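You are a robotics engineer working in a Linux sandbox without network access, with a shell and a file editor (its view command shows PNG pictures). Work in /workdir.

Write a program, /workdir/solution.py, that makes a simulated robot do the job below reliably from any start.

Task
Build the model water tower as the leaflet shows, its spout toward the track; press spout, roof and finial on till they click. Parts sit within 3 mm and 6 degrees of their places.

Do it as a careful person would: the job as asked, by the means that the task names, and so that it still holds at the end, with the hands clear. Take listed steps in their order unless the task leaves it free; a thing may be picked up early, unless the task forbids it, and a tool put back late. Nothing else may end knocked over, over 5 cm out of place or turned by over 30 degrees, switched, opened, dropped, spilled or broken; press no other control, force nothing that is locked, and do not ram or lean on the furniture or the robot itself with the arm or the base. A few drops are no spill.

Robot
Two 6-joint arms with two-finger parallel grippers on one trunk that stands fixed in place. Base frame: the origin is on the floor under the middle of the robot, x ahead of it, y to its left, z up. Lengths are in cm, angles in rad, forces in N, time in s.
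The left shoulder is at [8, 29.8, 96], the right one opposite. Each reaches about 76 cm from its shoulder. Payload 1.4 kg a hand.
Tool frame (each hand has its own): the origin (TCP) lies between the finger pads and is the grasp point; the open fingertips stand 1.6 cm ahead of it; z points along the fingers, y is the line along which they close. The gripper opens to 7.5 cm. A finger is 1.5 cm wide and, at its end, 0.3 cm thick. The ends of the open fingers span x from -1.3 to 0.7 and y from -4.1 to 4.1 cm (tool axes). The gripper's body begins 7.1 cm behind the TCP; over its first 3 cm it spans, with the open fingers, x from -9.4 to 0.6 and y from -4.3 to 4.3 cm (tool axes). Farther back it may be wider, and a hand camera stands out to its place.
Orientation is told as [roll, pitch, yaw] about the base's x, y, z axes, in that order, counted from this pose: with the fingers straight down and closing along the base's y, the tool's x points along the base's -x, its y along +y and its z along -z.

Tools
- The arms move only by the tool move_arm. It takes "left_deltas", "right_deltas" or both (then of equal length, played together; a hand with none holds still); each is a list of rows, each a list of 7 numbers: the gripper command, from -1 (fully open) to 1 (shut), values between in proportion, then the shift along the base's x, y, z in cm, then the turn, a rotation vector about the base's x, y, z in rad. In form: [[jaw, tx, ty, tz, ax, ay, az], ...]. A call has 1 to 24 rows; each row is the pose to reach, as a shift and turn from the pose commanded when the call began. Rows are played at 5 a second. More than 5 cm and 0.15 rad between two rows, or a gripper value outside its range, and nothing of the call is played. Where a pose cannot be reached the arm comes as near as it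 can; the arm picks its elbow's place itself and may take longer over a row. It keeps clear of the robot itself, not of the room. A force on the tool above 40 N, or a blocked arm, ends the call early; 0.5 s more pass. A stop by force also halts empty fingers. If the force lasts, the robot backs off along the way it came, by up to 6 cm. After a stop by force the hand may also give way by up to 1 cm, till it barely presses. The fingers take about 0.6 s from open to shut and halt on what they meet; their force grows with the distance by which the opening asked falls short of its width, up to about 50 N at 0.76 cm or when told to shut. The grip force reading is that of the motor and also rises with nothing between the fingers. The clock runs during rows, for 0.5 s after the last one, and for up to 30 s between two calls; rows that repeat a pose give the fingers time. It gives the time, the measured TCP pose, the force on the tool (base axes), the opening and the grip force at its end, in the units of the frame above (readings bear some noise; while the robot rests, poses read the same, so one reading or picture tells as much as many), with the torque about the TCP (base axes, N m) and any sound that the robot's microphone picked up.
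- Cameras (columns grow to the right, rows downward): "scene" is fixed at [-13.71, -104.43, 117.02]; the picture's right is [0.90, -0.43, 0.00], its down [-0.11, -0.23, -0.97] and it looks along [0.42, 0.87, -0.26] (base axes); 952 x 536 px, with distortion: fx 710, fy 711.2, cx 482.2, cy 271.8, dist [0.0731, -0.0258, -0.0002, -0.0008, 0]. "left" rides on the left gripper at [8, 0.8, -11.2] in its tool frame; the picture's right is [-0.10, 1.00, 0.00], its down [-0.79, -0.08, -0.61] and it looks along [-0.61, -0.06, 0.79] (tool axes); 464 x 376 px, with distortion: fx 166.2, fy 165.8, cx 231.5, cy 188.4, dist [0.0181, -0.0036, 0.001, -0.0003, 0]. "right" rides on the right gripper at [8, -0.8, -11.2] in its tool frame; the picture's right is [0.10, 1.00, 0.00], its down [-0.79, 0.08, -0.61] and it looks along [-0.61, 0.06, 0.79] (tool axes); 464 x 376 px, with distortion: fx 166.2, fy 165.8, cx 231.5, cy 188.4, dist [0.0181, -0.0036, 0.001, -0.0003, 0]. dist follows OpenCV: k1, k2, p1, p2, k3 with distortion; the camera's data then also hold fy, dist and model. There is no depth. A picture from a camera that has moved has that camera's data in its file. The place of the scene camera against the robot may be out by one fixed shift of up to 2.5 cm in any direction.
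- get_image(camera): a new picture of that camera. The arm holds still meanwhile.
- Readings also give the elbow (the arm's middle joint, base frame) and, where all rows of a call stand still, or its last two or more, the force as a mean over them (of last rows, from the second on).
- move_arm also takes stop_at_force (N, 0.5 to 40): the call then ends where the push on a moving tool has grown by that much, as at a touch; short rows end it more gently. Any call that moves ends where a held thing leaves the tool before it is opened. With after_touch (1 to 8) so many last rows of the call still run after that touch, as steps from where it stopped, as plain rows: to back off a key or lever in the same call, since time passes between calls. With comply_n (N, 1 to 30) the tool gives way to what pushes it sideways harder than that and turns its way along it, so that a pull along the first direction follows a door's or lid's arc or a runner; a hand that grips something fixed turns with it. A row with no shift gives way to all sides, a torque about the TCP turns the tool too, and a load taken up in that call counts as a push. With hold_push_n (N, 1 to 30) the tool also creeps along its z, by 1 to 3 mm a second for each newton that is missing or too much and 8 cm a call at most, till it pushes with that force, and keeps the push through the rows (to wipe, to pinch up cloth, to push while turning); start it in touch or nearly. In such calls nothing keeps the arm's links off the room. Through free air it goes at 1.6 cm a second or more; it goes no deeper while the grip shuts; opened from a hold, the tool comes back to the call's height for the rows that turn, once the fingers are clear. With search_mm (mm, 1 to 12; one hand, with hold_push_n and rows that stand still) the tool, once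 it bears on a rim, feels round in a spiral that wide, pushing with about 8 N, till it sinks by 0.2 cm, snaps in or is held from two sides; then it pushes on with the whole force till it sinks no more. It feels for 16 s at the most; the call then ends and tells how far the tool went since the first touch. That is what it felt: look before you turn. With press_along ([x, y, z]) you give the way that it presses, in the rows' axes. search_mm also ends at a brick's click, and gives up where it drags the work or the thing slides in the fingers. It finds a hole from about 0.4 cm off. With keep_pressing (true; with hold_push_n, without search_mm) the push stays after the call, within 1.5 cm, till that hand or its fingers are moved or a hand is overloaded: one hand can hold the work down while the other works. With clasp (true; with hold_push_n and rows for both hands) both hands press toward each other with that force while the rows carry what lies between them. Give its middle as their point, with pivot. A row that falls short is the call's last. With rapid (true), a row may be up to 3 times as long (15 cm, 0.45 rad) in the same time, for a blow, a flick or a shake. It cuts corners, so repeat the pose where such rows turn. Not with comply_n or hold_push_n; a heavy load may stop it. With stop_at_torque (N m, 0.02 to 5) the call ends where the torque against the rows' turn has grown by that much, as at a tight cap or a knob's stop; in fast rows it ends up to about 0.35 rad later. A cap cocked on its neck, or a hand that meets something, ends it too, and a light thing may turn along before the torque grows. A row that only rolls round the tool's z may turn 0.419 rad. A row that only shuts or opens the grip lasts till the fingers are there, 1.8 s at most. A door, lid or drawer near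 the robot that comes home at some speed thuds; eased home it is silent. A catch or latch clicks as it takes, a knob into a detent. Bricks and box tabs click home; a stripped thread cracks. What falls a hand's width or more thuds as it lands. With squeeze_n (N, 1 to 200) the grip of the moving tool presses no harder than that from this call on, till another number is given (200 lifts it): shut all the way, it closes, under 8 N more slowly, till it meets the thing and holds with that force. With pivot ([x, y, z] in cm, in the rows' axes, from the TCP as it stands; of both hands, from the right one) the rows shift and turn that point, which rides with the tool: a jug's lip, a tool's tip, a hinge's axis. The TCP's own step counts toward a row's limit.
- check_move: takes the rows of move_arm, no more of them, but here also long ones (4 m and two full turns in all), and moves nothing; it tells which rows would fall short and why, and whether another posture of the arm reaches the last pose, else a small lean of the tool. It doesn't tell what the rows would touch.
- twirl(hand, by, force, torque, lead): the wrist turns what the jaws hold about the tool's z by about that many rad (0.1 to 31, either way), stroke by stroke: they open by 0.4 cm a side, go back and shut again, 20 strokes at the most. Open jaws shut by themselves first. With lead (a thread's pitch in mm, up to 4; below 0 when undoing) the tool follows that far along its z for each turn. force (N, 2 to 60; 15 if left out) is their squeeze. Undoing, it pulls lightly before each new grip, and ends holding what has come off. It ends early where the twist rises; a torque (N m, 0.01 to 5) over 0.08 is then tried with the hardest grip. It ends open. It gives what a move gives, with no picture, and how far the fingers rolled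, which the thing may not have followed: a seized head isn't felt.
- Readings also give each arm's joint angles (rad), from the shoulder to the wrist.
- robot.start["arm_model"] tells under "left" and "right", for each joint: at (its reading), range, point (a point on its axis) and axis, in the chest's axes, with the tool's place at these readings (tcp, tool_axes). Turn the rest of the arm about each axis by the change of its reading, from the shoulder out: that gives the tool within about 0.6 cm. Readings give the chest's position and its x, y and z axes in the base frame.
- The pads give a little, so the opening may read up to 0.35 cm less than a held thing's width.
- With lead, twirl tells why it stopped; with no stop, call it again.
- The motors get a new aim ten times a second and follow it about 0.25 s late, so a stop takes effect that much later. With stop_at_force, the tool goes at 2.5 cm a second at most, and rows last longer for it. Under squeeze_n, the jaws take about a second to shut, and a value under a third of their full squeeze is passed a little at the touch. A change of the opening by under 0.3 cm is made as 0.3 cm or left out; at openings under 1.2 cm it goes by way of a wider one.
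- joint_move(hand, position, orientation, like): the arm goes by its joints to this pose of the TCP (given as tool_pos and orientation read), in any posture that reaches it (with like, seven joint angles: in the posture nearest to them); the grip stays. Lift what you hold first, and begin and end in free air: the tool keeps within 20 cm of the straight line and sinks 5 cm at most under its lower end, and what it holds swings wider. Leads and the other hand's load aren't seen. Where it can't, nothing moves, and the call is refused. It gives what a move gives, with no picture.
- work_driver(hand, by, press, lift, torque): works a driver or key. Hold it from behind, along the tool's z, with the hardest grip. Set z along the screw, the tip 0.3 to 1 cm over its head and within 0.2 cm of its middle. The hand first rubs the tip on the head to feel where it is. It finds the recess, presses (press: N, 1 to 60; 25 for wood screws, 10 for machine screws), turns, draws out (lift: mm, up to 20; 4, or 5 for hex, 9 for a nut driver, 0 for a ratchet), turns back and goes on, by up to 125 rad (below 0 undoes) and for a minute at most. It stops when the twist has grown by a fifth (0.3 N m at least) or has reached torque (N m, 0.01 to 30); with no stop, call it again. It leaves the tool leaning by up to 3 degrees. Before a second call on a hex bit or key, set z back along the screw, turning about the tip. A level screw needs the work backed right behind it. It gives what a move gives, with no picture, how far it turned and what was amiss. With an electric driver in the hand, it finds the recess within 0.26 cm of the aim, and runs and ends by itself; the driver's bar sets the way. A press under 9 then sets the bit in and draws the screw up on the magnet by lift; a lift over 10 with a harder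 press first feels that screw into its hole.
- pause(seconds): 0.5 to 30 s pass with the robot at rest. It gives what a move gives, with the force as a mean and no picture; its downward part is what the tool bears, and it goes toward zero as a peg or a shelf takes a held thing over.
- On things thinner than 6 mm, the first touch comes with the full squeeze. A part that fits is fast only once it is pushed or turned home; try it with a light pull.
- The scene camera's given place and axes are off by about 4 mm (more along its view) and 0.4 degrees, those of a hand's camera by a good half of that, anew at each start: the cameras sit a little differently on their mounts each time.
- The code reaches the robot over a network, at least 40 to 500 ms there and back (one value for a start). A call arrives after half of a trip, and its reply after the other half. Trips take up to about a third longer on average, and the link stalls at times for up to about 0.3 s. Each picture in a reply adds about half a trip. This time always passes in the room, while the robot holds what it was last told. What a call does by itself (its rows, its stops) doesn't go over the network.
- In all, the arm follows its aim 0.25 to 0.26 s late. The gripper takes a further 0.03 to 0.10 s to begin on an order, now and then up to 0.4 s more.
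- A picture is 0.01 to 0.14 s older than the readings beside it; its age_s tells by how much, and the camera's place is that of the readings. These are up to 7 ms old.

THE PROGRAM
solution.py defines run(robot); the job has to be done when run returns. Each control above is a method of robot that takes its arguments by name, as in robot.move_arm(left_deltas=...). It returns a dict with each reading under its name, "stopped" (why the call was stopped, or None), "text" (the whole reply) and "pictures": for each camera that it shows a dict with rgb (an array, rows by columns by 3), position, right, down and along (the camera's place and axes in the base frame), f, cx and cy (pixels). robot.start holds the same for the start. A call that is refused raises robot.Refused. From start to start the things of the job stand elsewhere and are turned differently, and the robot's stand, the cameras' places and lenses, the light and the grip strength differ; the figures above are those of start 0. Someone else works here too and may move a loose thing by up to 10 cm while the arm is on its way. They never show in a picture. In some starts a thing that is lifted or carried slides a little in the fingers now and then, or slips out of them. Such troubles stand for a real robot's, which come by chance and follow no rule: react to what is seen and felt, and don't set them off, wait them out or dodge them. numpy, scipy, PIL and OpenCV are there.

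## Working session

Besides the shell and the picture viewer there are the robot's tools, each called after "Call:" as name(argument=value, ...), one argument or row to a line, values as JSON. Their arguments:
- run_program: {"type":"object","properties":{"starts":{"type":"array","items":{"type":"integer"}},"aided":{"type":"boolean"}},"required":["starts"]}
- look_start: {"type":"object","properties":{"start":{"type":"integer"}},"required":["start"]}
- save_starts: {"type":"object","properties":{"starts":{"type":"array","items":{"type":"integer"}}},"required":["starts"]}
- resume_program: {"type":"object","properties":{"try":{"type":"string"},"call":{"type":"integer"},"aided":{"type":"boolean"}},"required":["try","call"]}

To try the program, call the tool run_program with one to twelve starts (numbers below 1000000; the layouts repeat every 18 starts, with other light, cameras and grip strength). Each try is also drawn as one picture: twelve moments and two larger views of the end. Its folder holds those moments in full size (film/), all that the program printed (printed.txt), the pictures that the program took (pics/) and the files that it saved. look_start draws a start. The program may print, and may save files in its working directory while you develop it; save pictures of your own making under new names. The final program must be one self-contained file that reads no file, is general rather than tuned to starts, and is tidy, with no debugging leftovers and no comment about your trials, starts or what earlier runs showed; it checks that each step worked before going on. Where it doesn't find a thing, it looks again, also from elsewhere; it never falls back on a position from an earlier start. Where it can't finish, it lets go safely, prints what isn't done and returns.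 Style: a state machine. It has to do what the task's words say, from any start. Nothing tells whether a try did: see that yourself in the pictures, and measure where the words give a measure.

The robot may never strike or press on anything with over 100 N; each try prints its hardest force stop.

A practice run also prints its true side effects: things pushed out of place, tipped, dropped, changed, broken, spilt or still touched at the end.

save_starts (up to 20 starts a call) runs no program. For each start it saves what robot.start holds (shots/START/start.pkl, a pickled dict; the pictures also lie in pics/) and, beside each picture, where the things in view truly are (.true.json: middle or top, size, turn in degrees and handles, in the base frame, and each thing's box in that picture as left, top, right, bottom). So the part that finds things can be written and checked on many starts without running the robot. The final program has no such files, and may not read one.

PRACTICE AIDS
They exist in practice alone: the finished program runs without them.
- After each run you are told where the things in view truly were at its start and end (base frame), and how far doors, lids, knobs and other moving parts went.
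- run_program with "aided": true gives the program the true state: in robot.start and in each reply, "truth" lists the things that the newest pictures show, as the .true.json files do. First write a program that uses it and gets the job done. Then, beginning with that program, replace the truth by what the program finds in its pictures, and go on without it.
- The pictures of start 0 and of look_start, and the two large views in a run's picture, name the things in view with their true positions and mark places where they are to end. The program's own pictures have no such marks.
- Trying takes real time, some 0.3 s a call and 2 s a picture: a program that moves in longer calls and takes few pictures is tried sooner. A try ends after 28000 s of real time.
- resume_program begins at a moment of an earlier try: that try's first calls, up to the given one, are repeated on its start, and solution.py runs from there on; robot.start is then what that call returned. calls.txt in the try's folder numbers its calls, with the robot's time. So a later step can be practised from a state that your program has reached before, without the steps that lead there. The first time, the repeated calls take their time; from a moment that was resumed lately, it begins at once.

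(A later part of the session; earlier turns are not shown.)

```bash
cd /workdir; cat src/f_move.py src/g_grasp.py
```

```text
from e_world import *
import copy
import itertools
from scipy.sparse.csgraph import dijkstra
from scipy.spatial.distance import cdist

# ----------------------------------------------------------------------------
# Keeping clear, and getting from one pose to another
# ----------------------------------------------------------------------------
ROBOT_PLATE = Shape(9).box((-20, 18.5), 84, (74, 85.5), BLACK, 0).done()
JOINT_SWEEP = np.array([40, 35, 30, 22, 18, 10])
LINK_RADII = np.array([4.4] * 6 + [4.2] * 6 + [3.8, 3.6, 4.1, 3.5])


def link_spheres(points, axes, T, wrist_in_tool):
    """The middles of spheres that cover the upper arm, the forearm and the wrist."""
    shoulder, elbow, pitch = points[1:4]
    crook = elbow + 4.5 * np.cross(unit(pitch - elbow), axes[1])
    wrist = apply(T, wrist_in_tool)
    return np.vstack([np.linspace(shoulder, elbow, 6), np.linspace(crook, pitch, 6), wrist, (wrist + pitch) / 2,
                      wrist - 5.6 * axes[4], (wrist + pitch) / 2 - 4 * axes[4]])


class Room:
    """What one arm has to keep clear of. With partner, that includes the other arm where it now stands."""

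    def __init__(self, world, arm, but=(), partner=True):
        other = world.other(arm)
        self.arm, self.wall, self.floor = arm, world.wall, TABLE_Z
        self.things = [(ROBOT_PLATE, np.eye(4))] + [(b.shape, b.pose) for b in world.known(but)
                                                    if not b.holder or (partner and b.holder is other)]
        self.spheres = np.zeros((0, 3))
        if partner:
            self.add_arm(other, other.q, other.width)

    def add_arm(self, other, q, width):
        points, axes, T = other.chain(q)
        self.spheres = np.vstack([self.spheres, link_spheres(points, axes, T, other.kin.wrist_in_tool)])
        self.things.append((hand_shape(round(width, 1), True), T))

    def clearance(self, q, width, load=None):
        """The least distance of the arm at the joint readings q from anything; load is a part and its grip."""
        joints, axes, T = self.arm.chain(q)
        links = link_spheres(joints, axes, T, self.arm.kin.wrist_in_tool)
        local, radii = HAND_POINTS + np.outer(HAND_SIDES * width / 2, Y), HAND_RADII
        if load:
            local = np.vstack([local, apply(load[1], load[0].skin[::2])])
            radii = np.pad(radii, (0, len(local) - len(radii)), constant_values=0.1)
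        hand = apply(T, local)
        points, radii = np.vstack([hand, links[3:]]), np.r_[radii, LINK_RADII[3:]]
        least = min((points[:, 2] - radii).min() - self.floor, self.wall - (points[:, 1] + radii).max())
        low, high = points.min(0) - 7, points.max(0) + 7
        for shape, place in self.things:
            middle = apply(place, shape.centre)
            if (middle + shape.radius > low).all() and (middle - shape.radius < high).all():
                least = min(least, (shape.distance(place, points) - radii).min())
        least = min(least, (cdist(hand[::3], links[:10]) - LINK_RADII[:10]).min() + 1)
        if len(self.spheres):
            apart = cdist(points, self.spheres).reshape(len(points), -1, len(LINK_RADII)) - LINK_RADII
            least = min(least, (apart.min((1, 2)) - radii).min() - 0.5)
        return float(least)

    def path(self, start, goal, width, load, rng):
        """Joint readings from start to goal, between which straight runs of the joints keep clear; else None."""
        arm, weight = self.arm, JOINT_SWEEP
        ends = np.array([start, goal])
        room = np.array([self.clearance(q, width, load) for q in ends])
        checked = {}

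        def free(q):
            key = tuple(q.round(3))
            if key not in checked:
                away = np.linalg.norm((ends - q) * weight, axis=1)
                need = min(2.2, (np.minimum(0.6 * room, room - 0.1) + 0.12 * away).min())
                checked[key] = self.clearance(q, width, load) >= need
            return checked[key]

        def open_way(a, b):
            n = math.ceil(norm((b - a) * weight) / 1.5) + 1
            return all(free(q) for q in np.linspace(a, b, n + 1)[1:-1][rng.permutation(n - 1)])

        nodes, shut = [start, goal], set()
        tools = [arm.chain(q)[2] for q in ends]
        for effort in (0, 30, 150):
            vias = [shifted(T, up * Z - back * T[:3, 2]) for T in tools
                    for up, back in ((4, 0), (0, 4), (0, 9), (9, 0), (6, 6), (16, 0), (14, 8))] if not effort else []
            for _ in range(effort):
                T = arm.chain(start + (goal - start) * rng.uniform(-0.1, 1.1, 6))[2]
                vias.append(nudged(T, rng.normal(size=6) * [6, 6, 6, 0.3, 0.3, 0.4] + [-4, 0, 10, 0, 0, 0]))
            nodes += [q for q in (arm.joints(T, 0.03) for T in vias) if q is not None and free(q)]
            cost = cdist(nodes * weight, nodes * weight) + 6
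            for _ in range(200):
                for i, j in shut:
                    cost[i, j] = cost[j, i] = 0
                before = dijkstra(cost, indices=0, return_predecessors=True)[1]
                if before[1] < 0:
                    break
                route = [1]
                while route[0]:
                    route.insert(0, before[route[0]])
                blocked = next(((i, j) for i, j in zip(route, route[1:]) if not open_way(nodes[i], nodes[j])), None)
                if blocked is None:
                    return [nodes[i] for i in route]
                shut.add(blocked)


def backed(T, distance):
    return shifted(T, -distance * T[:3, 2])


def eased(at_share, fastest=4.0):
    """Poses along at_share(0..1), slow at both ends and with no step too long for a row."""
    n = 1
    while True:
        s = np.arange(n + 1) / n
        poses = [at_share(share) for share in 0.3 * s + 0.7 * s * s * (3 - 2 * s)]
        steps = np.array([gap(a, b) for a, b in zip(poses, poses[1:])])
        over = max(np.linalg.norm(steps[:, :3], axis=1).max() / fastest, np.linalg.norm(steps[:, 3:], axis=1).max() / 0.135)
        if over <= 1:
            return poses[1:]
        n = max(n + 1, int(n * over * 0.9))


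class Mover(World):
    """The world with the moves that go through free air."""

    def __init__(self, robot):
        super().__init__(robot)
        self.wall, self.snapped = max(47.0, self.arms[0].tool[1, 3] + 8), False

    def send(self, arm, poses, **options):
        reply = arm.play(poses, **options)
        self.moved(arm)
        self.snapped |= "snap" in reply["text"]
        if arm.load and (arm.width < arm.load_width - 0.4 or arm.width < 0.04):
            body = arm.load
            self.let_go(body)
            body.T = body.T if body.base else None
            raise Missing(body)
        if reply["stopped"]:
            raise Trouble("the %s arm was stopped: %s" % (arm.name, reply["stopped"]))

    def command(self, arm, T):
        """The pose that the motors should read for the tool to be truly at T."""
        q = arm.joints(T, -0.02)
        if q is None:
            raise Trouble("the %s arm cannot reach there" % arm.name)
        return arm.kin.forward(q)

    def straight(self, arm, T, fastest=1.0):
        start, goal = arm.sent, self.command(arm, T)
        self.send(arm, eased(lambda s: between(start, goal, s), fastest))

    def set_jaws(self, arm, opening, **options):
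        arm.opening = min(opening, OPEN)
        self.send(arm, [arm.sent] * 3, **options)

    def load_of(self, arm):
        return (arm.load.part, arm.load.T) if arm.load else None

    def travel(self, arm, T, opening=None):
        """Takes the tool to T along a clear way; the other arm steps aside if it must."""
        goal, load, other = arm.joints(T, -0.02), self.load_of(arm), self.other(arm)
        if goal is None:
            raise Trouble("the %s arm cannot reach there" % arm.name)
        width = max(arm.width, opening or 0)
        for last in (False, True):
            room = Room(self, arm)
            hemmed = room.clearance(goal, width, load) < min(1.0, Room(self, arm, partner=False).clearance(goal, width, load) - 0.01)
            route = None if hemmed and not last else room.path(arm.q, goal, width, load, self.rng)
            if route is not None or last or other.load:
                break
            self.park(other)
        if route is None:
            raise Trouble("no clear way for the %s arm" % arm.name)
        for a, b in zip(route, route[1:]):
            if b is route[-1] and opening is not None:
                arm.opening = min(opening, OPEN)
            self.send(arm, eased(lambda s: arm.kin.forward(a + (b - a) * s), 3.0 if load else 4.0))
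        miss = gap(arm.read, arm.sent)
        if norm(miss[:3]) > 1.5 or norm(miss[3:]) > 0.06:
            arm.sent = arm.read
            raise Trouble("the %s arm fell short" % arm.name)

    def park(self, arm):
        T = pose(HAND_DOWN, [29, 31 * arm.side, 100])
        if norm(gap(arm.tool, T)) > 2:
            self.travel(arm, T)

    def approach(self, arm, T, bodies, opening=None):
        """On a long way to T, halts short of it to see that the bodies have not been moved meanwhile."""
        halt = shifted(backed(T, 5), 3 * Z)
        q, width = arm.joints(halt, 0.03), max(arm.width, opening or 0)
        far = norm(arm.tool[:3, 3] - T[:3, 3]) > 6
        if far and q is not None and Room(self, arm).clearance(q, width, self.load_of(arm)) > 1.5:
            self.travel(arm, halt, opening)
            self.expect([arm], bodies)

    def expect(self, arms, bodies):
        views = self.look(arms, bodies)
        for body in bodies:
            if absent(views, body):
                raise Trouble("the %s has slid in the fingers" % body.name) if body.holder else Missing(body)
        return views

    # -- where to look from
    def promise(self, arm, camera, body, anchors, point):
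        """The information that the arm's camera is likely to give, from the pose camera, on a nudge of the body
        about point: against the anchors, if there are any."""
        view, other = copy.copy(arm.lens), self.other(arm)
        view.T = camera
        hands = [(hand_shape(round(other.width, 1), True), other.tool, 0.3),
                 (hand_shape(round(arm.width, 1) if arm.load else OPEN), camera @ inv(arm.mount), 0.12)]
        infos = [Edges(view, each.shape, each.pose, self.scene([each]), hands).promise(each.pose, point)
                 + 0.01 * np.eye(6) for each in [body] + anchors]
        return np.linalg.inv(np.linalg.inv(infos[0]) + np.linalg.inv(sum(infos[1:]))) if anchors else infos[0]

    def viewpoint(self, room, body, anchors, point, cameras, rises):
        """A tool pose, clear in the room, whose view from one of these rises above the level best adds to
        what the cameras (pairs of arm and pose) tell of the body near point."""
        arm, options, axis = room.arm, [], body.pose[:3, 2]
        known = np.linalg.inv(spread(0.3, 0.1)) + sum(self.promise(*each, body, anchors, point) for each in cameras)
        known[3:, 3:] += 1e4 * body.part.round * np.outer(axis, axis)
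        weights = np.array([1, 1, 0.5, 2, 2, 2])
        for azimuth, rise in itertools.product(np.arange(16) * np.pi / 8, rises):
            ray, info = rot(Z * azimuth) @ rot(Y * rise) @ X, None
            turns = [rot(ray * roll) @ turn_onto([0, -0.42, 1], ray) for roll in np.arange(8) * np.pi / 4]
            for reach in (16, 20, 25, 32):
                tools = np.array([pose(R, point - ray * reach) for R in turns]) @ inv(arm.mount)
                tools = tools[arm.slack(tools) > 0.06]
                if len(tools) and info is None:
                    info = self.promise(arm, pose(turns[0], point - ray * 20), body, anchors, point)
                for T in tools:
                    doubt = weights @ np.linalg.inv(known + info * (20 / reach) ** 3).diagonal()
                    options.append((math.log(doubt) + 0.003 * norm((arm.joints(T) - arm.q) * JOINT_SWEEP), T))
        options.sort(key=lambda option: option[0])
        return next((T for _, T in options if room.clearance(arm.joints(T), OPEN) > 2.0), None)

    def close_view(self, body, views, rises, focus=(), anchors=(), floor=TABLE_Z):
        """The view that adds most to these views of the body, by the nearest free hand, which keeps above floor."""
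        cameras = [(view.arm, view.T) for view in views]
        for arm in sorted(self.arms, key=lambda arm: norm(body.centre - arm.foot[:3, 3])):
            room = Room(self, arm, partner=bool(self.other(arm).load))
            room.floor = floor
            T = None if arm.load else self.viewpoint(room, body, list(anchors), body.centre, cameras, rises)
            if T is not None:
                self.travel(arm, T, OPEN)
                return self.look([arm], focus)[0]
        raise Trouble("no hand can get a close look at the %s" % body.name)

    def overview(self, shaken):
        """Views of the whole table from above; with shaken, from somewhat other places."""
        views = []
        for arm, (outer, inner) in zip(self.arms, ((32, 10), (-30, -8))):
            self.park(self.other(arm))
            for x, y, lean in ((35, outer, 0), (47, outer, 0.35), (47, inner, 0.35), (35, inner, 0)):
                yaw = 0.6 * math.atan2(y - arm.foot[1, 3], x - arm.foot[0, 3])
                T = pose(rot(Z * yaw) @ rot(-Y * lean) @ HAND_DOWN, [x, y, 90])
                T = nudged(T, shaken * self.rng.uniform([-5, -7, 0, -0.2, -0.1, -0.5], [1, 7, 3, 0.2, 0.1, 0.5]))
                room, load = Room(self, arm), self.load_of(arm)
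                for place in (shifted(T, up * Z) for up in (0, 3, 6, 9, 12)):
                    q = arm.joints(place, 0.03)
                    if q is not None and room.clearance(q, OPEN, load) > 2.5:
                        self.travel(arm, place, None if load else OPEN)
                        views.append(self.photograph(arm))
                        break
        return views
from f_move import *
from scipy import ndimage

# ----------------------------------------------------------------------------
# Which hand takes a part how, and where it must be set down on the way to change the grip
# ----------------------------------------------------------------------------
STAND_OFF = 3.5
LIFT = 2.5 * Z
STEEP = -0.8
HAND_CORNERS = hand_shape(3.0, True).vertices


@lru_cache(maxsize=None)
def grips_of(part):
    """All ways to hold a part: the tool's pose in the part's frame, the width there, and a cost."""
    found = []
    for point, axis, width, cost in part.pinches:
        mirrored = len(part.twins) > 1 and not point[0] and not axis[2]
        for closing in [axis] if mirrored else [axis, -axis]:
            for lean in np.radians([0] if part.round and axis[2] else np.arange(-180, 180, 6)):
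                fingers = rot(closing * lean) @ (X if axis[2] else -Z)
                for depth, extra in ((0.6, 0.0), (1.2, 0.6), (1.45, 4.0 if part.round else 1.8)):
                    T = pose(tool_axes(closing, fingers), point - depth * fingers)
                    if hand_shape(width + 0.3).distance(T, part.skin).min() > 0.04:
                        found.append((T, width, cost + extra))
    return found


def press_grips(part):
    """The grips that are steep enough to bear down on a fitted part. The spout stands on the platform's overhang,
    which would tip: it is pinched home instead, with one finger on its top and the other under the deck."""
    if part is not SPOUT:
        return [(T, width, cost + 6 * (1 + T[2, 2])) for T, width, cost in grips_of(part) if T[2, 2] < STEEP - 0.05]
    found = []
    for closing, azimuth, depth in itertools.product((Z, -Z), np.radians(np.arange(0, 360, 6)), (0.3, 0.8)):
        fingers = rot(azimuth * Z) @ X
        T = pose(tool_axes(closing, fingers), 1.11 * Z - depth * fingers)
        if hand_shape(3.82).distance(T, part.skin).min() > 0:
            found.append((T, 3.78, depth))
    return found


class Ground:
    """The height of the table, with the things of a scene on it, between two corners."""

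    def __init__(self, scene, low, high):
        self.low, grid = np.array(low), np.mgrid[low[0]:high[0]:0.5, low[1]:high[1]:0.5].transpose(1, 2, 0)
        self.points = np.dstack([grid, np.full(grid.shape[:2], TABLE_Z)])
        eye = self.points.mean((0, 1)) + 5000 * Z
        rays = unit(self.points.reshape(-1, 3) - eye)
        for shape, T in scene:
            top = eye[2] + rays[:, 2] * shape.cast(T, eye, rays)[0]
            self.points[..., 2] = np.maximum(self.points[..., 2], top.reshape(grid.shape[:2]))

    def lift(self, part, poses):
        """How far the part must be raised from each pose to lie on the ground."""
        points = part.skin[::len(part.skin) // 60 + 1] @ poses[:, :3, :3].transpose(0, 2, 1) + poses[:, None, :3, 3]
        under = lookup(self.points[..., 2].T, (points[..., :2] - self.low) / 0.5, cv2.INTER_NEAREST)
        return np.percentile(under - points[..., 2], 97, axis=1)


class Spot:
    """A pose T at which a part is taken or left; entry is the shift by which it comes and goes.

    cost[arm, grip, twin] starts as a hopeful guess and is made exact, where needed, by verify.
    """

    def __init__(self, plan, T, entry=LIFT, toll=0.0):
        self.plan, self.T, self.entry, self.toll = plan, T, entry, toll
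        self.tools = tools = T @ plan.twins[None] @ plan.grips[:, None]
        backed, raised = tools.copy(), tools.copy()
        backed[..., :3, 3] -= STAND_OFF * tools[..., :3, 2]
        raised[..., :3, 3] += entry
        lean = np.arccos(np.clip(-tools[..., 2, 2], -1, 1))
        above = lean < 1.7
        above[above] = (tools[above][:, 2, :3] @ HAND_CORNERS.T).min(-1) + tools[above][:, 2, 3] > TABLE_Z + 0.1
        self.cost = np.full((2,) + lean.shape, np.inf)
        for cost, arm in zip(self.cost, plan.arms):
            slack = arm.slack(np.stack([tools[above], backed[above], raised[above]])).min(0)
            cost[above] = np.where(slack > 0.05, 0.6 * lean[above] ** 2 + 5 * np.maximum(0.28 - slack, 0), np.inf)
            for hold in plan.failed:
                if hold.arm is arm and norm(hold.tool[:3, 3] - T[:3, 3]) < 15:
                    cost += 4 * np.exp(-((tools - hold.tool) ** 2 * [8, 8, 8, 0.1]).sum((-1, -2)))
        self.openings = {}

    def verify(self, index):
        """Checks the hand against the part and what stands around, and picks how far it opens there."""
        plan, T = self.plan, self.tools[index[1:]]
        arm, room, grip, width = plan.arms[index[0]], plan.rooms[index[0]], plan.grips[index[1]], plan.widths[index[1]]
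        cost, self.openings[index] = np.inf, None
        for margin in (0.85, 0.5, 0.3):
            opening = min(width + 2 * margin, OPEN)
            clear = min(hand_shape(round(opening, 2)).distance(backed(grip, back), plan.body.part.skin).min() + 0.1
                        for back in (0, 1, 2))
            for P, w in ((T, opening), (backed(T, STAND_OFF / 2), opening), (backed(T, STAND_OFF), opening),
                         (shifted(T, self.entry), width if self.entry.any() else opening)):
                if clear > 0.08:
                    clear = min(clear, room.clearance(arm.joints(P, -1), w))
            extra = 2.5 * max(0.7 - clear, 0) + (0.85 - margin) ** 2 + 2 * (clear < 0.2)
            if clear > 0.08 and extra < cost:
                cost, self.openings[index] = extra, opening
            if clear < -1 or clear > margin - 0.2:
                break
        self.cost[index] += cost


class Hold:
    """One hand's grip on a part at a spot. The part lies there at spot.T @ twin, the tool at that @ grip."""

    def __init__(self, spot, index):
        plan = spot.plan
        self.spot, self.arm, self.twin = spot, plan.arms[index[0]], plan.twins[index[2]]
        self.grip, self.width = plan.grips[index[1]], plan.widths[index[1]]
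        self.tool, self.opening = spot.tools[index[1:]], spot.openings[index]


class Plan:
    """The search for the holds (take, leave, take, leave, ...) that bring a body from where it lies or is held
    to another pose. It shuns those like the failed ones."""

    def __init__(self, world, body, failed, grips, lift=LIFT):
        self.world, self.body, self.arms, self.failed = world, body, world.arms, failed
        self.rooms = [Room(world, arm, [body], partner=False) for arm in world.arms]
        present = [(inv(body.T), body.holder.width, 0.0)] if body.holder else []
        self.grips, self.widths, self.costs = (np.array(column) for column in zip(*present + grips))
        self.twins = np.array(body.part.twins)
        self.source = Spot(self, body.pose, lift)
        if body.holder:
            index = (world.arms.index(body.holder), 0, 0)
            self.source.cost[:] = np.inf
            self.source.cost[index], self.source.openings[index] = 0.0, None

    def to_seat(self, seat, entry):
        target = Spot(self, seat, entry)
        holds, cost = self.route([], 1, target)
        if cost > 6:
            stations = self.stations()
            for legs in (2, 3, 4):
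                if cost > 5 * legs - 4:
                    holds, cost = min((holds, cost), self.route(stations, legs, target), key=lambda way: way[1])
        self.cost = cost  #DBG
        return holds

    def to_station(self):
        """The holds that bring the body to any free place; at worst it is left there turned as it is."""
        start, turn = self.source.cost.min(-1), pose(self.source.T[:3, :3])
        spots = sorted(self.stations(), key=lambda spot: spot.toll + (start + spot.cost.min(-1)).min())[:40]
        points = apply(turn, self.body.shape.vertices)
        under = np.append(points.mean(0)[:2], points[:, 2].min())
        spots += [Spot(self, shifted(turn, place - under + up * Z)) for up in (0, 1) for place in self.places()]
        return next(filter(None, (self.route([], 1, spot)[0] for spot in spots)), None)

    def in_place(self):
        return self.route([], 1, self.source)[0]

    def places(self):
        """Level places on the table or a rack with the most room around them, far apart."""
        racks = [self.world.trestle_rack.centre[1], self.world.tank_rack.centre[1]]
        points = Ground(self.world.scene([self.body]), (20, min(racks) - 14), (70, max(racks) + 14)).points
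        grid, height = points[..., :2], points[..., 2]
        offsets = np.hypot(*np.mgrid[-24:25, -24:25]) / 2
        under = offsets < self.body.shape.radius + 0.6
        level = ndimage.maximum_filter(height, footprint=under) - ndimage.minimum_filter(height, footprint=under) < 0.25
        crowd = ndimage.grey_dilation(height, structure=-0.3 * offsets) - height
        cost = np.where(level & (height < TABLE_Z + 2.3), crowd + 0.06 * np.abs(grid[..., 0] - 38), np.inf)
        cost[(grid[..., 0] < 27) | (grid[..., 0] > 56) | (np.abs(grid[..., 1] - np.mean(racks)) > np.ptp(racks) / 2 + 8)] = np.inf
        cost += 0.025 * np.abs(grid[..., 1]) + 1.0 * (height > TABLE_Z + 1.2)
        found = []
        while len(found) < 4 and cost.min() < np.inf:
            best = np.unravel_index(cost.argmin(), cost.shape)
            found.append(np.append(grid[best], height[best]))
            cost[np.linalg.norm(grid - grid[best], axis=-1) < 11] = np.inf
        return found

    def stations(self):
        part, spots = self.body.part, []
        for place in self.places():
            for rest, margin in part.rests:
                upright = abs(rest[2, 2]) > 0.99
                toll = 3 + 0.25 / margin + (part.round and not upright) * part.shape.radius
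                for yaw in np.arange(0, 2 * np.pi / (len(part.twins) if upright else 1) - 0.01, np.pi / 6):
                    spots.append(Spot(self, at(*place, yaw) @ rest, toll=toll))
        return spots

    def route(self, stations, legs, target):
        """The cheapest holds for so many carries, and their cost."""
        spots = [self.source] + stations + [target]
        best = np.array([spot.cost.min(-1).ravel() for spot in spots])
        tolls, grip_cost = np.array([spot.toll for spot in stations]), np.tile(self.costs, 2)
        regrip_cost = grip_cost.copy()
        if self.body.holder:
            regrip_cost[::len(self.grips)] = np.inf
        for _ in range(2500 if stations or legs == 1 else 0):
            held, trail = best[0] + grip_cost, []
            for _ in range(legs - 1):
                arriving = held + best[1:-1]
                leaving = (arriving.min(1) + tolls)[:, None] + best[1:-1] + regrip_cost
                held = leaving.min(0)
                trail.append((arriving.argmin(1), leaving.argmin(0)))
            node = int((held + best[-1]).argmin())
            total = held[node] + best[-1, node]
            if total == np.inf:
                break
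            steps = [(len(spots) - 1, node)]
            for came_by, came_from in trail[::-1]:
                station = came_from[node]
                steps += [(station + 1, node), (station + 1, came_by[station])]
                node = came_by[station]
            holds = []
            for i, node in [(0, node)] + steps[::-1]:
                index = divmod(int(node), len(self.grips))
                index += (int(spots[i].cost[index].argmin()),)
                if index not in spots[i].openings:
                    spots[i].verify(index)
                    best[i, node] = spots[i].cost[index[:2]].min()
                    break
                holds.append(Hold(spots[i], index))
            else:
                return holds, total
        return None, np.inf
```

```bash
cd /workdir; cat src/i_hands.py
```

```text
from h_find import *

# ----------------------------------------------------------------------------
# The leaflet's steps
# ----------------------------------------------------------------------------
MOST_PRESSES = 4


class Step:
    """One part goes onto others: its origin comes to lie at point (in their frames), turned as the footing is.

    mouth is how deep the joint is, side where the part comes from, click whether it is pressed on.
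    body is the one that has been put there, checked whether it was seen to sit, failed the holds that went wrong.
    """

    def __init__(self, world, part, onto, point, mouth, side=0.0, click=False):
        self.part, self.point, self.mouth, self.side, self.click = part, np.array(point, float), mouth, side, click
        self.footing, self.bases = world.footing, [body for body in world.bodies if body.part is onto]
        self.base = self.bases[0] if len(self.bases) == 1 else self.footing
        self.anchors = list(dict.fromkeys(self.bases + [self.footing]))
        self.body, self.checked, self.clicked, self.presses, self.failed = None, False, False, 0, []

    @property
    def to_press(self):
        return self.click and not self.clicked and self.presses < MOST_PRESSES

    @property
    def done(self):
        return bool(self.body) and self.checked and not self.to_press

    @property
    def seat(self):
        return pose(self.footing.T[:3, :3], np.mean([apply(base.T, self.point) for base in self.bases], 0))

    @property
    def entry(self):
        return self.footing.T[:3, :3] @ [0, self.side, self.mouth + 1.7]

    def offset(self, body):
        """The nudge from the seat to the body, the part's symmetries apart."""
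        off = min((gap(self.seat, body.pose @ twin) for twin in self.part.twins), key=lambda off: norm(off[3:]))
        return off * [1, 1, 1, 1, 1, not self.part.round]

    def sits(self, body):
        off, proud = self.offset(body), 0.15 * (self.click and not self.clicked)
        return norm(off[:2]) < 0.3 and -0.3 < off[2] < 0.25 + proud and norm(off[3:]) < 0.1 + proud

    def aims(self):
        """Where to aim the part beside its seat, try after try (cm, cm, rad of yaw): a widening spiral."""
        vertices = self.part.shape.vertices
        foot = np.linalg.norm(vertices[vertices[:, 2] < 0.1], axis=1).max()
        yield from (np.zeros(3), np.zeros(3))
        for i in range(1, 15):
            yield np.r_[0.055 * math.sqrt(i) * rot(2.4 * i * Z)[:2, 0], 0.04 / foot * (i % 3 - 1)]


def leaflet_steps(world):
    return [Step(world, CASING, FOOTING, (0, 0, -0.8), 0.8),
            Step(world, BENT, FOOTING, (0, -2.1, -0.8), 0.8, side=-1.2),
            Step(world, BENT, FOOTING, (0, 2.1, -0.8), 0.8, side=1.2),
            Step(world, PLATFORM, BENT, (0, 0, BENT_HEIGHT), 0.62),
            Step(world, SPOUT, PLATFORM, (0, -3.9, 0.78), 0.87, click=True),
            Step(world, TANK, PLATFORM, (0, 0, 0.78), 0.72, side=0.6),
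            Step(world, ROOF, TANK, (0, 0, 4.26), 0.7, click=True),
            Step(world, FINIAL, ROOF, (0, 0, 3.04), 0.46, click=True),
            Step(world, LADDER, FOOTING, (0, 3.7, -0.8), 0.8, side=2.0)]


# ----------------------------------------------------------------------------
# Taking a part, setting it down, fitting it and pressing it home
# ----------------------------------------------------------------------------
JOINT_STIFFNESS = np.array([300, 355, 320, 15, 15, 12]) * 100.0  # N cm / rad
CLICK_FORCE = 32.0
BRACE_FORCE = 11.0
OVERHANG = np.array([0, -2.5, 0])  # on the edge about which the platform tips under a load on the spout's peg
LOW_RISES = (0.3, 0.55, 0.85)


class Hands(Finder):
    def glide(self, arm, command, fastest):
        start = arm.sent
        self.send(arm, eased(lambda s: between(start, command, s), fastest) + [command])

    def steer(self, arm, T, fastest):
        """Moves the command by as much as the tool lacks of T."""
        self.glide(arm, nudged(arm.sent, gap(arm.tool, T)), fastest)

    def settle(self, arm, command):
        """Comes down to the command from a little above and from one side,
        which takes up the joints' play always the same way."""
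        start, above = arm.sent, shifted(command, 0.25 * Z)
        aside = arm.kin.forward(arm.kin.inverse(above) + [0.007, 0, 0, 0, 0, 0])
        rows = [shifted(start, (above[2, 3] - start[2, 3]) * s * Z) for s in (0.5, 1) if start[2, 3] < above[2, 3] - 0.4]
        rows += eased(lambda s: between(rows[-1] if rows else start, aside, s), 0.8)
        self.send(arm, rows + [aside, above, shifted(command, 0.1 * Z), command, command])

    def unload(self, arm):
        self.glide(arm, shifted(arm.sent, max(arm.read[2, 3] - arm.sent[2, 3], 0) * Z), 0.5)

    def withdraw(self, arm, opening):
        self.set_jaws(arm, opening)
        self.glide(arm, backed(arm.sent, STAND_OFF), 0.7)

    def keep_to(self, hold, tool):
        off = gap(hold.tool, tool)
        if norm(off[:3]) > 0.7 or norm(off[3:]) > 0.15:
            raise Outdated("the plan for the %s hand is out of date" % hold.arm.name)

    # -- taking and leaving
    def reach(self, body, hold):
        """Brings the open fingers to the hold, steering by the hand's pictures."""
        arm = hold.arm

        def goal():
            return body.pose @ hold.twin @ hold.grip

        def check():
            self.expect([arm], [body])
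            self.keep_to(hold, goal())

        self.approach(arm, backed(goal(), STAND_OFF), [body], hold.opening)
        self.keep_to(hold, goal())
        self.travel(arm, backed(goal(), STAND_OFF), hold.opening)
        check()
        self.straight(arm, backed(goal(), 1.5))
        check()
        for _ in range(3):
            self.steer(arm, goal(), 0.6)
            check()
            print("  grasp error", gap(arm.tool, goal()))  #DBG
            if norm(gap(arm.tool, goal())[:3]) < 0.12:
                break

    def grasp(self, body, hold):
        arm = hold.arm
        self.reach(body, hold)
        held, closing = inv(arm.tool) @ body.pose, (hold.twin @ hold.grip)[:3, 1]
        centred = pose(turn_onto(held[:3, :3] @ closing, Y)) @ held
        centred[1, 3] -= apply(centred @ hold.twin, hold.grip[:3, 3])[1]
        self.set_jaws(arm, 0, squeeze_n=15)
        self.set_jaws(arm, 0, squeeze_n=200)
        print("  shut", arm.width, hold.width, arm.force)  #DBG
        if not -0.4 < arm.width - hold.width < 0.2 or arm.width < 0.05:
            self.withdraw(arm, max(hold.opening, arm.width + 0.6))
            self.loosen(body, body.leeway)
            raise Trouble("the fingers did not shut on the %s as they should" % body.name)
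        self.put(body, centred, spread([0.12, 0.05, 0.12], [0.02, 0.04, 0.02]), arm)

    def take(self, body, hold):
        self.grasp(body, hold)
        self.glide(hold.arm, shifted(hold.arm.sent, hold.spot.entry), 0.5)
        self.look([hold.arm], [body])

    def release(self, body, hold):
        self.unload(hold.arm)
        self.let_go(body)
        self.loosen(body, spread(0.08, 0.03))
        self.withdraw(hold.arm, hold.opening)

    def set_down(self, body, hold):
        arm = hold.arm

        def tool(height):
            return shifted(hold.spot.T, height * Z) @ hold.twin @ inv(body.T)

        self.travel(arm, tool(2.5))
        self.look([arm], [body])
        self.keep_to(hold, tool(0))
        self.straight(arm, tool(0.6))
        self.look([arm], [body])
        self.settle(arm, nudged(arm.sent, gap(arm.tool, tool(0.25))))
        self.steer(arm, tool(-0.3), 0.15)
        print("  lowered", gap(arm.sent, arm.read)[:3], arm.force, gap(tool(0), arm.tool))  #DBG
        self.release(body, hold)

    # -- fitting
    def watch(self, arm, step, tools):
        """Brings the other arm's camera to where it best sees the held part over its seat,
        clear of this arm's tool poses to come."""
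        other, joints = self.other(arm), [arm.joints(T, -1) for T in tools]
        room = Room(self, other)
        for q in joints:
            room.add_arm(arm, q, min(arm.width + 1.5, OPEN))
        with self.supposing({arm: (joints[0], arm.width)}):
            T = self.viewpoint(room, arm.load, step.anchors, step.seat[:3, 3] + step.mouth * Z, [(arm, arm.camera)],
                               LOW_RISES)
        if T is None:
            self.park(other)
        else:
            self.travel(other, T, OPEN)

    def look_both(self, arm, bodies):
        return self.expect([self.other(arm), arm], bodies)

    def peck(self, arm, step, free):
        """Lowers the held part, which has so much free way to the joint's mouth; tells whether it went in."""
        hover, level = arm.sent, arm.read[2, 3]
        for over in (0.15, 0.4, 0.7):
            self.glide(arm, shifted(hover, -(free + over) * Z), 0.5)
            sunk = level - free - arm.read[2, 3]
            print("     over", over, "sunk %.2f" % sunk, arm.force)  #DBG
            if sunk > 0.3:
                self.glide(arm, shifted(hover, -(free + step.mouth + 0.3) * Z), 0.4)
                sunk = level - free - arm.read[2, 3]
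                print("     home sunk %.2f" % sunk, arm.force)  #DBG
                return sunk > step.mouth - 0.25 - 0.1 * step.click
        return False

    def peck_lightly(self, arm, step, free):
        """The same over the platform's overhang, which gives way unfelt: there the pictures tell of a touch."""
        body, platform, hover, level = arm.load, self.platform, arm.sent, self.platform.T
        tipping = carry(platform.centre - apply(level, OVERHANG)) @ np.r_[0, 0, 0, level[:3, 0]]
        for over in np.arange(0.05, step.mouth + 0.2, 0.12):
            self.glide(arm, shifted(hover, -(free + over) * Z), 0.2)
            self.loosen(platform, 0.06 ** 2 * np.outer(tipping, tipping))
            self.look_both(arm, [platform, body])
            tipped, sunk = gap(level, platform.T)[3:] @ tipping[3:], step.mouth - step.offset(body)[2]
            print("     over %.2f sunk %.2f tipped %.3f" % (over, sunk, tipped), arm.force)  #DBG
            if tipped > 0.05 or sunk > step.mouth - 0.25:
                break
        self.loosen(platform, (0.01 + tipped ** 2) * np.outer(tipping, tipping))
        self.tie(platform, None, level, spread(0.1, [0.01, 0.01, 0.03]))
        return sunk > 0.3

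    def fit(self, body, hold, step):
        """Brings the held body over its seat and puts it in."""
        arm, both = hold.arm, step.bases + [body]

        def tool(shift, aim=np.zeros(3)):
            return nudged(step.seat, np.r_[shift + np.r_[aim[:2], 0], 0, 0, aim[2]]) @ hold.twin @ inv(body.T)

        def above(height, aim=np.zeros(3)):
            return tool((step.mouth + height) * Z, aim)

        def check():
            self.look_both(arm, both)
            self.keep_to(hold, tool(0 * Z))
            if arm.read[2, 3] - arm.sent[2, 3] > 0.5:
                raise Trouble("the %s meets something above its seat" % body.name)

        self.sway(0.1)
        self.approach(arm, tool(step.entry), both)
        self.travel(arm, tool(step.entry))
        self.watch(arm, step, [above(0.3), backed(tool(0 * Z), STAND_OFF)])
        check()
        self.straight(arm, above(0.9))
        check()
        self.settle(arm, nudged(arm.sent, gap(arm.tool, above(0.45))))
        check()
        hover, last = nudged(arm.sent, gap(arm.tool, above(0.25))), np.zeros(3)
        for aim in step.aims():
            hover = nudged(hover, gap(above(0.25, last), above(0.25, aim)))
            for _ in range(5):
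                self.settle(arm, hover)
                check()
                hover, last = nudged(hover, 0.6 * gap(arm.tool, above(0.25, aim))), aim
                print("  hover", aim, step.offset(body))  #DBG
                if norm(step.offset(body)[:2] - aim[:2]) < 0.08:
                    break
            peck = self.peck_lightly if step.part is SPOUT else self.peck
            went_in = peck(arm, step, step.offset(body)[2] - step.mouth)
            self.loosen(body, spread(0.02, 0.006))
            self.loosen(self.footing, SLID / 100)
            self.sway(0.15)
            if went_in:
                return
        self.straight(arm, above(1.5))
        raise Trouble("the %s does not go in" % body.name)

    def straighten(self, arm, step):
        """With the top of the tower in hand, moves it till the trestle stands upright."""
        self.unload(arm)
        for _ in range(3):
            self.look([self.other(arm), arm], [self.platform] + step.bases)
            print("  lean %.2f" % self.lean)  #DBG
            if abs(self.lean) < 0.15:
                break
            self.glide(arm, shifted(arm.sent, -self.lean * self.footing.T[:3, 1]), 0.15)
            self.sway(self.lean)

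    # -- pressing
    def bear(self, arm, start, point, force):
        """Bears straight down at point from the pose start: each joint is commanded as far beyond its place
        as it gives under that force."""
        q = arm.kin.inverse(shifted(start, min(arm.read[2, 3] - start[2, 3], 0) * Z))
        points, axes, _ = arm.chain(q)
        self.glide(arm, arm.kin.forward(q - force * np.cross(axes, point - points)[:, 2] / JOINT_STIFFNESS), 0.4)
        print("     bear", arm.name, force, arm.force, gap(start, arm.read))  #DBG

    def brace_pose(self, arm):
        """A tool pose with the shut fingertips on the deck over the far bent, in the platform's frame."""
        turns, deck, options = np.arange(12) * np.pi / 6, self.platform.T, []
        for x, lean, azimuth, roll in itertools.product((0, -1.2, 1.2), (0.3, 0.5, 0.7, 0.9), turns, turns):
            R = rot(Z * azimuth) @ rot(Y * lean) @ rot(Z * roll) @ HAND_DOWN
            points = hand_shape(0.0, True).vertices @ R.T
            tip = points[points[:, 2].argmin()]
            away = np.linalg.norm(points - tip, axis=1)
            if norm(tip) < 2 and (points[:, 2] - tip[2] > 0.45 * away)[away > 2].all():
                options.append((lean + 0.1 * abs(x), pose(R, [x, 2.1, 0.78] - tip)))
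        slacks = arm.slack(deck @ np.array([T for _, T in options]))
        costs = np.array([cost for cost, _ in options]) + 3 * np.maximum(0.28 - slacks, 0)
        room, best = Room(self, arm, self.stack(self.footing)[1:]), (np.inf, None)
        for i in np.argsort(costs):
            T = deck @ options[i][1]
            if slacks[i] > 0.06 and costs[i] < best[0]:
                clear = min(room.clearance(arm.joints(P, -1), 0) for P in (T, backed(shifted(T, Z), 2)))
                cost = costs[i] + 0.3 * max(2.5 - clear, 0)
                best = (cost, options[i][1]) if clear > 0.8 and cost < best[0] else best
        if best[1] is None:
            raise Trouble("the %s hand cannot hold the platform down" % arm.name)
        return best[1]

    def brace(self, arm):
        """Holds the platform down with the shut fingers, so that it does not tip under a load on its overhang."""
        T = self.brace_pose(arm)
        self.set_jaws(arm, 0)
        self.travel(arm, backed(shifted(self.platform.T @ T, Z), 2))
        for height, fastest in ((0.6, 0.7), (0.0, 0.2)):
            self.expect([self.other(arm), arm], [self.platform])
            self.steer(arm, shifted(self.platform.T @ T, height * Z), fastest)
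        start = arm.read
        for force in np.linspace(3, BRACE_FORCE, 4):
            self.bear(arm, start, apply(arm.tool, 1.5 * Z), force)
        return start

    def press(self, body):
        """Bears down on the held body, harder and harder, till a click is heard; then eases off."""
        arm, other = body.holder, self.other(body.holder)
        braced = self.brace(other) if body.part is SPOUT else None
        start = arm.read
        for force in np.arange(4, CLICK_FORCE + 1, 4):
            self.bear(arm, start, body.centre, force)
            drift = gap(start, arm.read)
            if self.snapped or arm.force[2] > CLICK_FORCE or norm(drift[:2]) > 0.6 or drift[2] < -1.8:
                break
        self.bear(arm, start, body.centre, 0)
        if braced is not None:
            self.glide(other, shifted(braced, 0.6 * Z), 0.4)
            self.withdraw(other, 0)
        self.loosen(body, spread(0.05, 0.01))
        self.sway(0.2)
```

```bash
cd /workdir; cat src/k_job.py
```

```text
from i_hands import *
from enum import Enum
from functools import lru_cache, partial

# ----------------------------------------------------------------------------
# The state machine
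# ----------------------------------------------------------------------------
State = Enum("State", "SURVEY CHOOSE INSPECT PLAN TAKE SET_DOWN FIT REGRIP PRESS RELEASE CHECK RECOVER FINISH")
MOST_TROUBLES = 16


class Builder(Hands):
    """Each state has a method of its name that does its work and gives the next state.

    step is the leaflet's step in hand, body the part that is worked on, hold the grip that the next state uses.
    """

    def __init__(self, robot):
        super().__init__(robot)
        self.steps = leaflet_steps(self)
        self.step = self.body = self.hold = self.trouble = None
        self.troubles, self.surveys, self.straightenings = 0, 0, 0

    def build(self, state=State.SURVEY):
        while state:
            self.entering(state)  #DBG
            try:
                state = getattr(self, "on_" + state.name.lower())()
            except Trouble as trouble:
                print("%s: %s" % (state.name.lower(), trouble))
                if type(trouble) is Trouble and self.hold:
                    self.step.failed.append(self.hold)
                self.trouble, self.troubles = trouble, self.troubles + (0.5 if isinstance(trouble, Outdated) else 1)
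                state = State.RECOVER if self.troubles <= MOST_TROUBLES else State.FINISH
            if self.snapped and self.step and self.step.click:
                self.step.clicked = True
            self.snapped = False

    # -- finding things
    def on_survey(self):
        """Looks the whole table over and finds what is not where it was believed to be."""
        views = []
        if not self.surveys:
            for arm in self.arms:
                views.append(self.photograph(arm))
                self.measure_fingers(views[-1])
        self.surveys += 1
        views += self.overview(self.surveys > 1)
        unseen = [body for body in self.landmarks + [self.leaflet] if not self.review(body, views, ((22, -48), (85, 52)))]
        for view, body in itertools.product(views, self.landmarks):
            if body not in unseen:
                self.measure(view, body)
        for body in set(unseen) - {self.leaflet}:
            raise Missing(body)
        right, left = self.trestle_rack.T[1, 3], self.tank_rack.T[1, 3]
        self.wall = left + 31
        for body, slot in zip(self.bents + self.parts[-1:], RACK_SLOTS):
            if body.T is None and not self.step:
                self.plug(body, self.trestle_rack, self.trestle_rack.T @ slot, spread(0.1, 0.02))
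        for body in sorted(self.parts, key=lambda body: (not body.base, -body.shape.radius * (body.part is not CASING or 0.7))):
            if not body.holder and not self.review(body, views, ((20, right - 18), (68, left + 22))):
                body.T, body.base = None, None
        return State.SURVEY if self.surveys == 1 and len(self.known()) < len(self.bodies) else State.CHOOSE

    def review(self, body, views, area):
        """Checks that the body is where it was; if not, looks for it, and takes what is plugged into it along.
        Tells whether its place is known."""
        gone = body.T is None
        if not gone:
            near = sorted(views, key=lambda view: norm(view.T[:3, 3] - body.centre))[:4]
            self.follow(near, body)
            fits, gone = [view.fits[body] for view in near], absent(near, body)
            print("      review", body.name, " ".join("%.2f/%.0f%s" % (f.match, f.count, "" if f.good else "!") for f in fits))  #DBG
            if not gone and (body.base or overall(fits) > 0.55 or not body.part.pinches and overall(fits) > 0.45):
                return True
        before, riders = self.snapshot(), [(rider, inv(body.T) @ rider.T) for rider in self.stack(body)[1:]]
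        for rider, _ in riders:
            rider.T = None
        due = body is self.body and all(base.T is not None for base in self.step.bases)
        if not self.locate(body, views, area, self.step.seat if due else None):
            self.restore(before)
            return not gone or bool(riders) and bool(body.part.pinches)
        for rider, T in riders:
            self.plug(rider, rider.base, body.T @ T, spread(0.05, 0.01))
        return True

    def on_choose(self):
        """Picks the first step that is not done, the body for it, and what it needs."""
        self.hold = None
        for step in self.steps:
            if step.body and not step.body.base:
                step.body, step.clicked = None, False
        step = next((step for step in self.steps if not step.done), None)
        if step is None:
            if abs(self.lean) < 0.22 or self.straightenings == 3:
                return State.FINISH
            self.straightenings += 1
            step = max(self.steps, key=lambda step: step.seat[2, 3])
        held = next((arm.load for arm in self.arms if arm.load), None)
        spare = [body for body in self.parts if body.part is step.part and all(body is not s.body for s in self.steps)]
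        self.step, self.body = step, held or step.body or min(spare, key=lambda body: body.T is None)
        if step.body and not step.checked:
            self.body = step.body
            return State.CHECK
        if self.body.T is None:
            raise Missing(self.body)
        return State.PLAN if held else State.REGRIP if step.body else State.INSPECT

    def on_inspect(self):
        """Takes a close look at the body and its neighbours, with the hand above it in case it is moved."""
        body, views, believed = self.body, [], self.body.centre
        floor = TABLE_Z if body.base else apply(body.T, body.shape.vertices)[:, 2].max() - 1
        for _ in range(2):
            views.append(self.close_view(body, views, (0.75, 1.05), floor=floor))
        area = believed[:2] - body.shape.radius - 2, believed[:2] + body.shape.radius + 2
        near_seat = norm(believed - apply(self.step.seat, body.shape.centre)) < 2
        if not (self.review(body, views, area) if body.base else
                self.locate(body, views, area, self.step.seat if near_seat else None)):
            body.T, body.base = None, None
            body.decoys.append(believed)
            raise Missing(body)
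        if norm(body.centre - believed) > 2.5:
            raise Outdated("the %s has moved" % body.name)
        if self.step.sits(body):
            return self.count_in(body)
        if not body.base:
            self.rest(body)
        for other in self.known([body]):
            if other in self.parts and not other.base and norm(other.centre - body.centre) < 12:
                self.follow(views, other)
        if body.part is CASING:
            self.tell_ends(body, views)
        return State.PLAN

    def tell_ends(self, casing, views):
        """Looks at the casing from more sides till it is clear which end is its foot."""
        evidence = sum(self.siding(view, casing) for view in views)
        rises = (0.3, 0.5) if abs(casing.T[2, 2]) > 0.7 else (1.0, 1.3)
        while abs(evidence) < 1 and len(views) < 6:
            views.append(self.close_view(casing, views[-2:], rises, [casing]))
            evidence += self.siding(views[-1], casing)
        print("      upright", evidence, casing.T[:3, 2])  #DBG
        if evidence + 0.4 * casing.T[2, 2] < 0:
            self.reframe(casing, pose(rot(np.pi * X), casing.shape.high[2] * Z))

    # -- moving a part
    def on_plan(self):
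        """Finds the holds that bring the body to its seat, or else to a free place."""
        body, step, self.hold = self.body, self.step, None
        plan = Plan(self, body, step.failed, grips_of(body.part))
        holds = plan.to_seat(step.seat, step.entry) if body.part is step.part else None
        direct = bool(holds) and len(holds) == 2
        if holds is None:
            holds, self.troubles = plan.to_station(), self.troubles + 1
        if holds is None or self.troubles > MOST_TROUBLES:
            raise Trouble("there is no way to move the %s" % body.name)
        print("   plan", [(h.arm.name, h.tool[:3, 3].round(1), h.tool[:3, 2].round(2), float(h.width), h.opening and float(h.opening)) for h in holds], getattr(plan, "cost", None))  #DBG
        self.hold = holds[bool(body.holder)]
        return State.TAKE if not body.holder else State.FIT if direct else State.SET_DOWN

    def on_take(self):
        self.take(self.body, self.hold)
        return State.PLAN

    def on_set_down(self):
        self.set_down(self.body, self.hold)
        return State.CHOOSE

    def on_fit(self):
        self.fit(self.body, self.hold, self.step)
        return self.held_in_seat()

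    def on_regrip(self):
        """Takes hold of a fitted body from above."""
        self.sway(0.1)
        holds = Plan(self, self.body, self.step.failed, press_grips(self.body.part), 0 * Z).in_place()
        if holds is None:
            self.step.presses += 1
            raise Trouble("there is no way to press the %s" % self.body.name)
        self.hold = holds[0]
        print("   plan", [(h.arm.name, h.tool[:3, 3].round(1), h.tool[:3, 2].round(2), h.width, h.opening) for h in holds[:1]])  #DBG
        self.grasp(self.body, self.hold)
        return self.held_in_seat()

    def held_in_seat(self):
        step = self.step
        step.body, step.checked, self.body.base = self.body, False, step.base
        return State.PRESS if step.to_press and not self.snapped and self.hold.arm.tool[2, 2] < STEEP else State.RELEASE

    def on_press(self):
        self.step.presses += 1
        self.press(self.body)
        if not self.snapped:
            self.step.failed.append(self.hold)
        return State.RELEASE

    def on_release(self):
        if self.platform.base and self.body.part is not LADDER:
            self.straighten(self.hold.arm, self.step)
        self.release(self.body, self.hold)
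        self.sway(0.15)
        return State.CHECK

    def on_check(self):
        """Looks whether the body sits in its seat; if it does not, it counts as loose again."""
        step, body, self.hold = self.step, self.body, None
        focus = [self.platform] * bool(self.platform.base) + step.bases + [body]
        near = [arm for arm in self.arms if norm(arm.camera[:3, 3] - body.centre) < 30]
        views = self.look(near, focus) if near else []
        print("  check", step.offset(body), "lean %.2f" % self.lean)  #DBG
        while len(views) < 2 or len(views) < 5 and not (seen(views, body) and step.sits(body)):
            self.loosen(body, ROCKED * (len(views) > 1))
            views.append(self.close_view(body, views[-2:], LOW_RISES, focus, step.anchors))
            print("  check", step.offset(body), "lean %.2f" % self.lean)  #DBG
        if not seen(views, body):
            body.base = None
            raise Missing(body)
        if not step.sits(body) and not step.clicked:
            body.base = None
            raise Trouble("the %s does not sit in its place" % body.name)
        return self.count_in(body)

    def count_in(self, body):
        step = self.step
        step.body, step.checked, body.base = body, True, step.base
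        self.tie(body, step.base, nudged(body.T, -step.offset(body)), spread([0.05, 0.05, 0.12], 0.03))
        return State.CHOOSE

    # -- when things go wrong, and the end
    def free_hands(self):
        """Eases both hands off, lets go of what is fitted, and gets them out of whatever they are near."""
        for arm in sorted(self.arms, key=lambda arm: not arm.load):
            near = Room(self, arm, [arm.load]).clearance(arm.q, arm.width, self.load_of(arm)) < 0.8
            if near or norm(gap(arm.sent, arm.read)[:3]) > 0.5:
                self.glide(arm, arm.read, 0.5)
            if arm.load and arm.load.base:
                opening = arm.width + 0.8
                self.let_go(arm.load)
                self.withdraw(arm, opening)
            elif near and arm.load:
                self.glide(arm, shifted(arm.sent, 1.5 * Z), 0.5)
            elif near:
                self.withdraw(arm, arm.width + 0.6)

    def on_recover(self):
        self.hold, missing = None, isinstance(self.trouble, Missing)
        if self.step and not isinstance(self.trouble, Outdated):
            touched = any(norm(arm.tool[:3, 3] - self.step.seat[:3, 3]) < 14 for arm in self.arms)
            for step in self.steps:
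                if touched and step.body in self.step.bases + [self.body]:
                    step.checked = False
            self.sway(0.2 * touched)
        self.free_hands()
        return State.SURVEY if missing or not self.step else State.CHOOSE

    def on_finish(self):
        """Sets down what a hand still holds, takes both hands clear, and tells what is not done."""
        for action in [self.free_hands] + [partial(act, arm) for act in (self.put_away, self.park) for arm in self.arms]:
            try:
                action()
            except Trouble as trouble:
                print("finish: %s" % trouble)
        undone = [step.part.name + (" (no click heard)" if step.done else "") for step in self.steps
                  if not step.done or step.click and not step.clicked]
        print("not done: " + ", ".join(undone) if undone else "the water tower is built")

    def put_away(self, arm):
        holds = arm.load and Plan(self, arm.load, [], grips_of(arm.load.part)).to_station()
        if holds:
            self.set_down(arm.load, holds[1])


def run(robot):
    Builder(robot).build()
```

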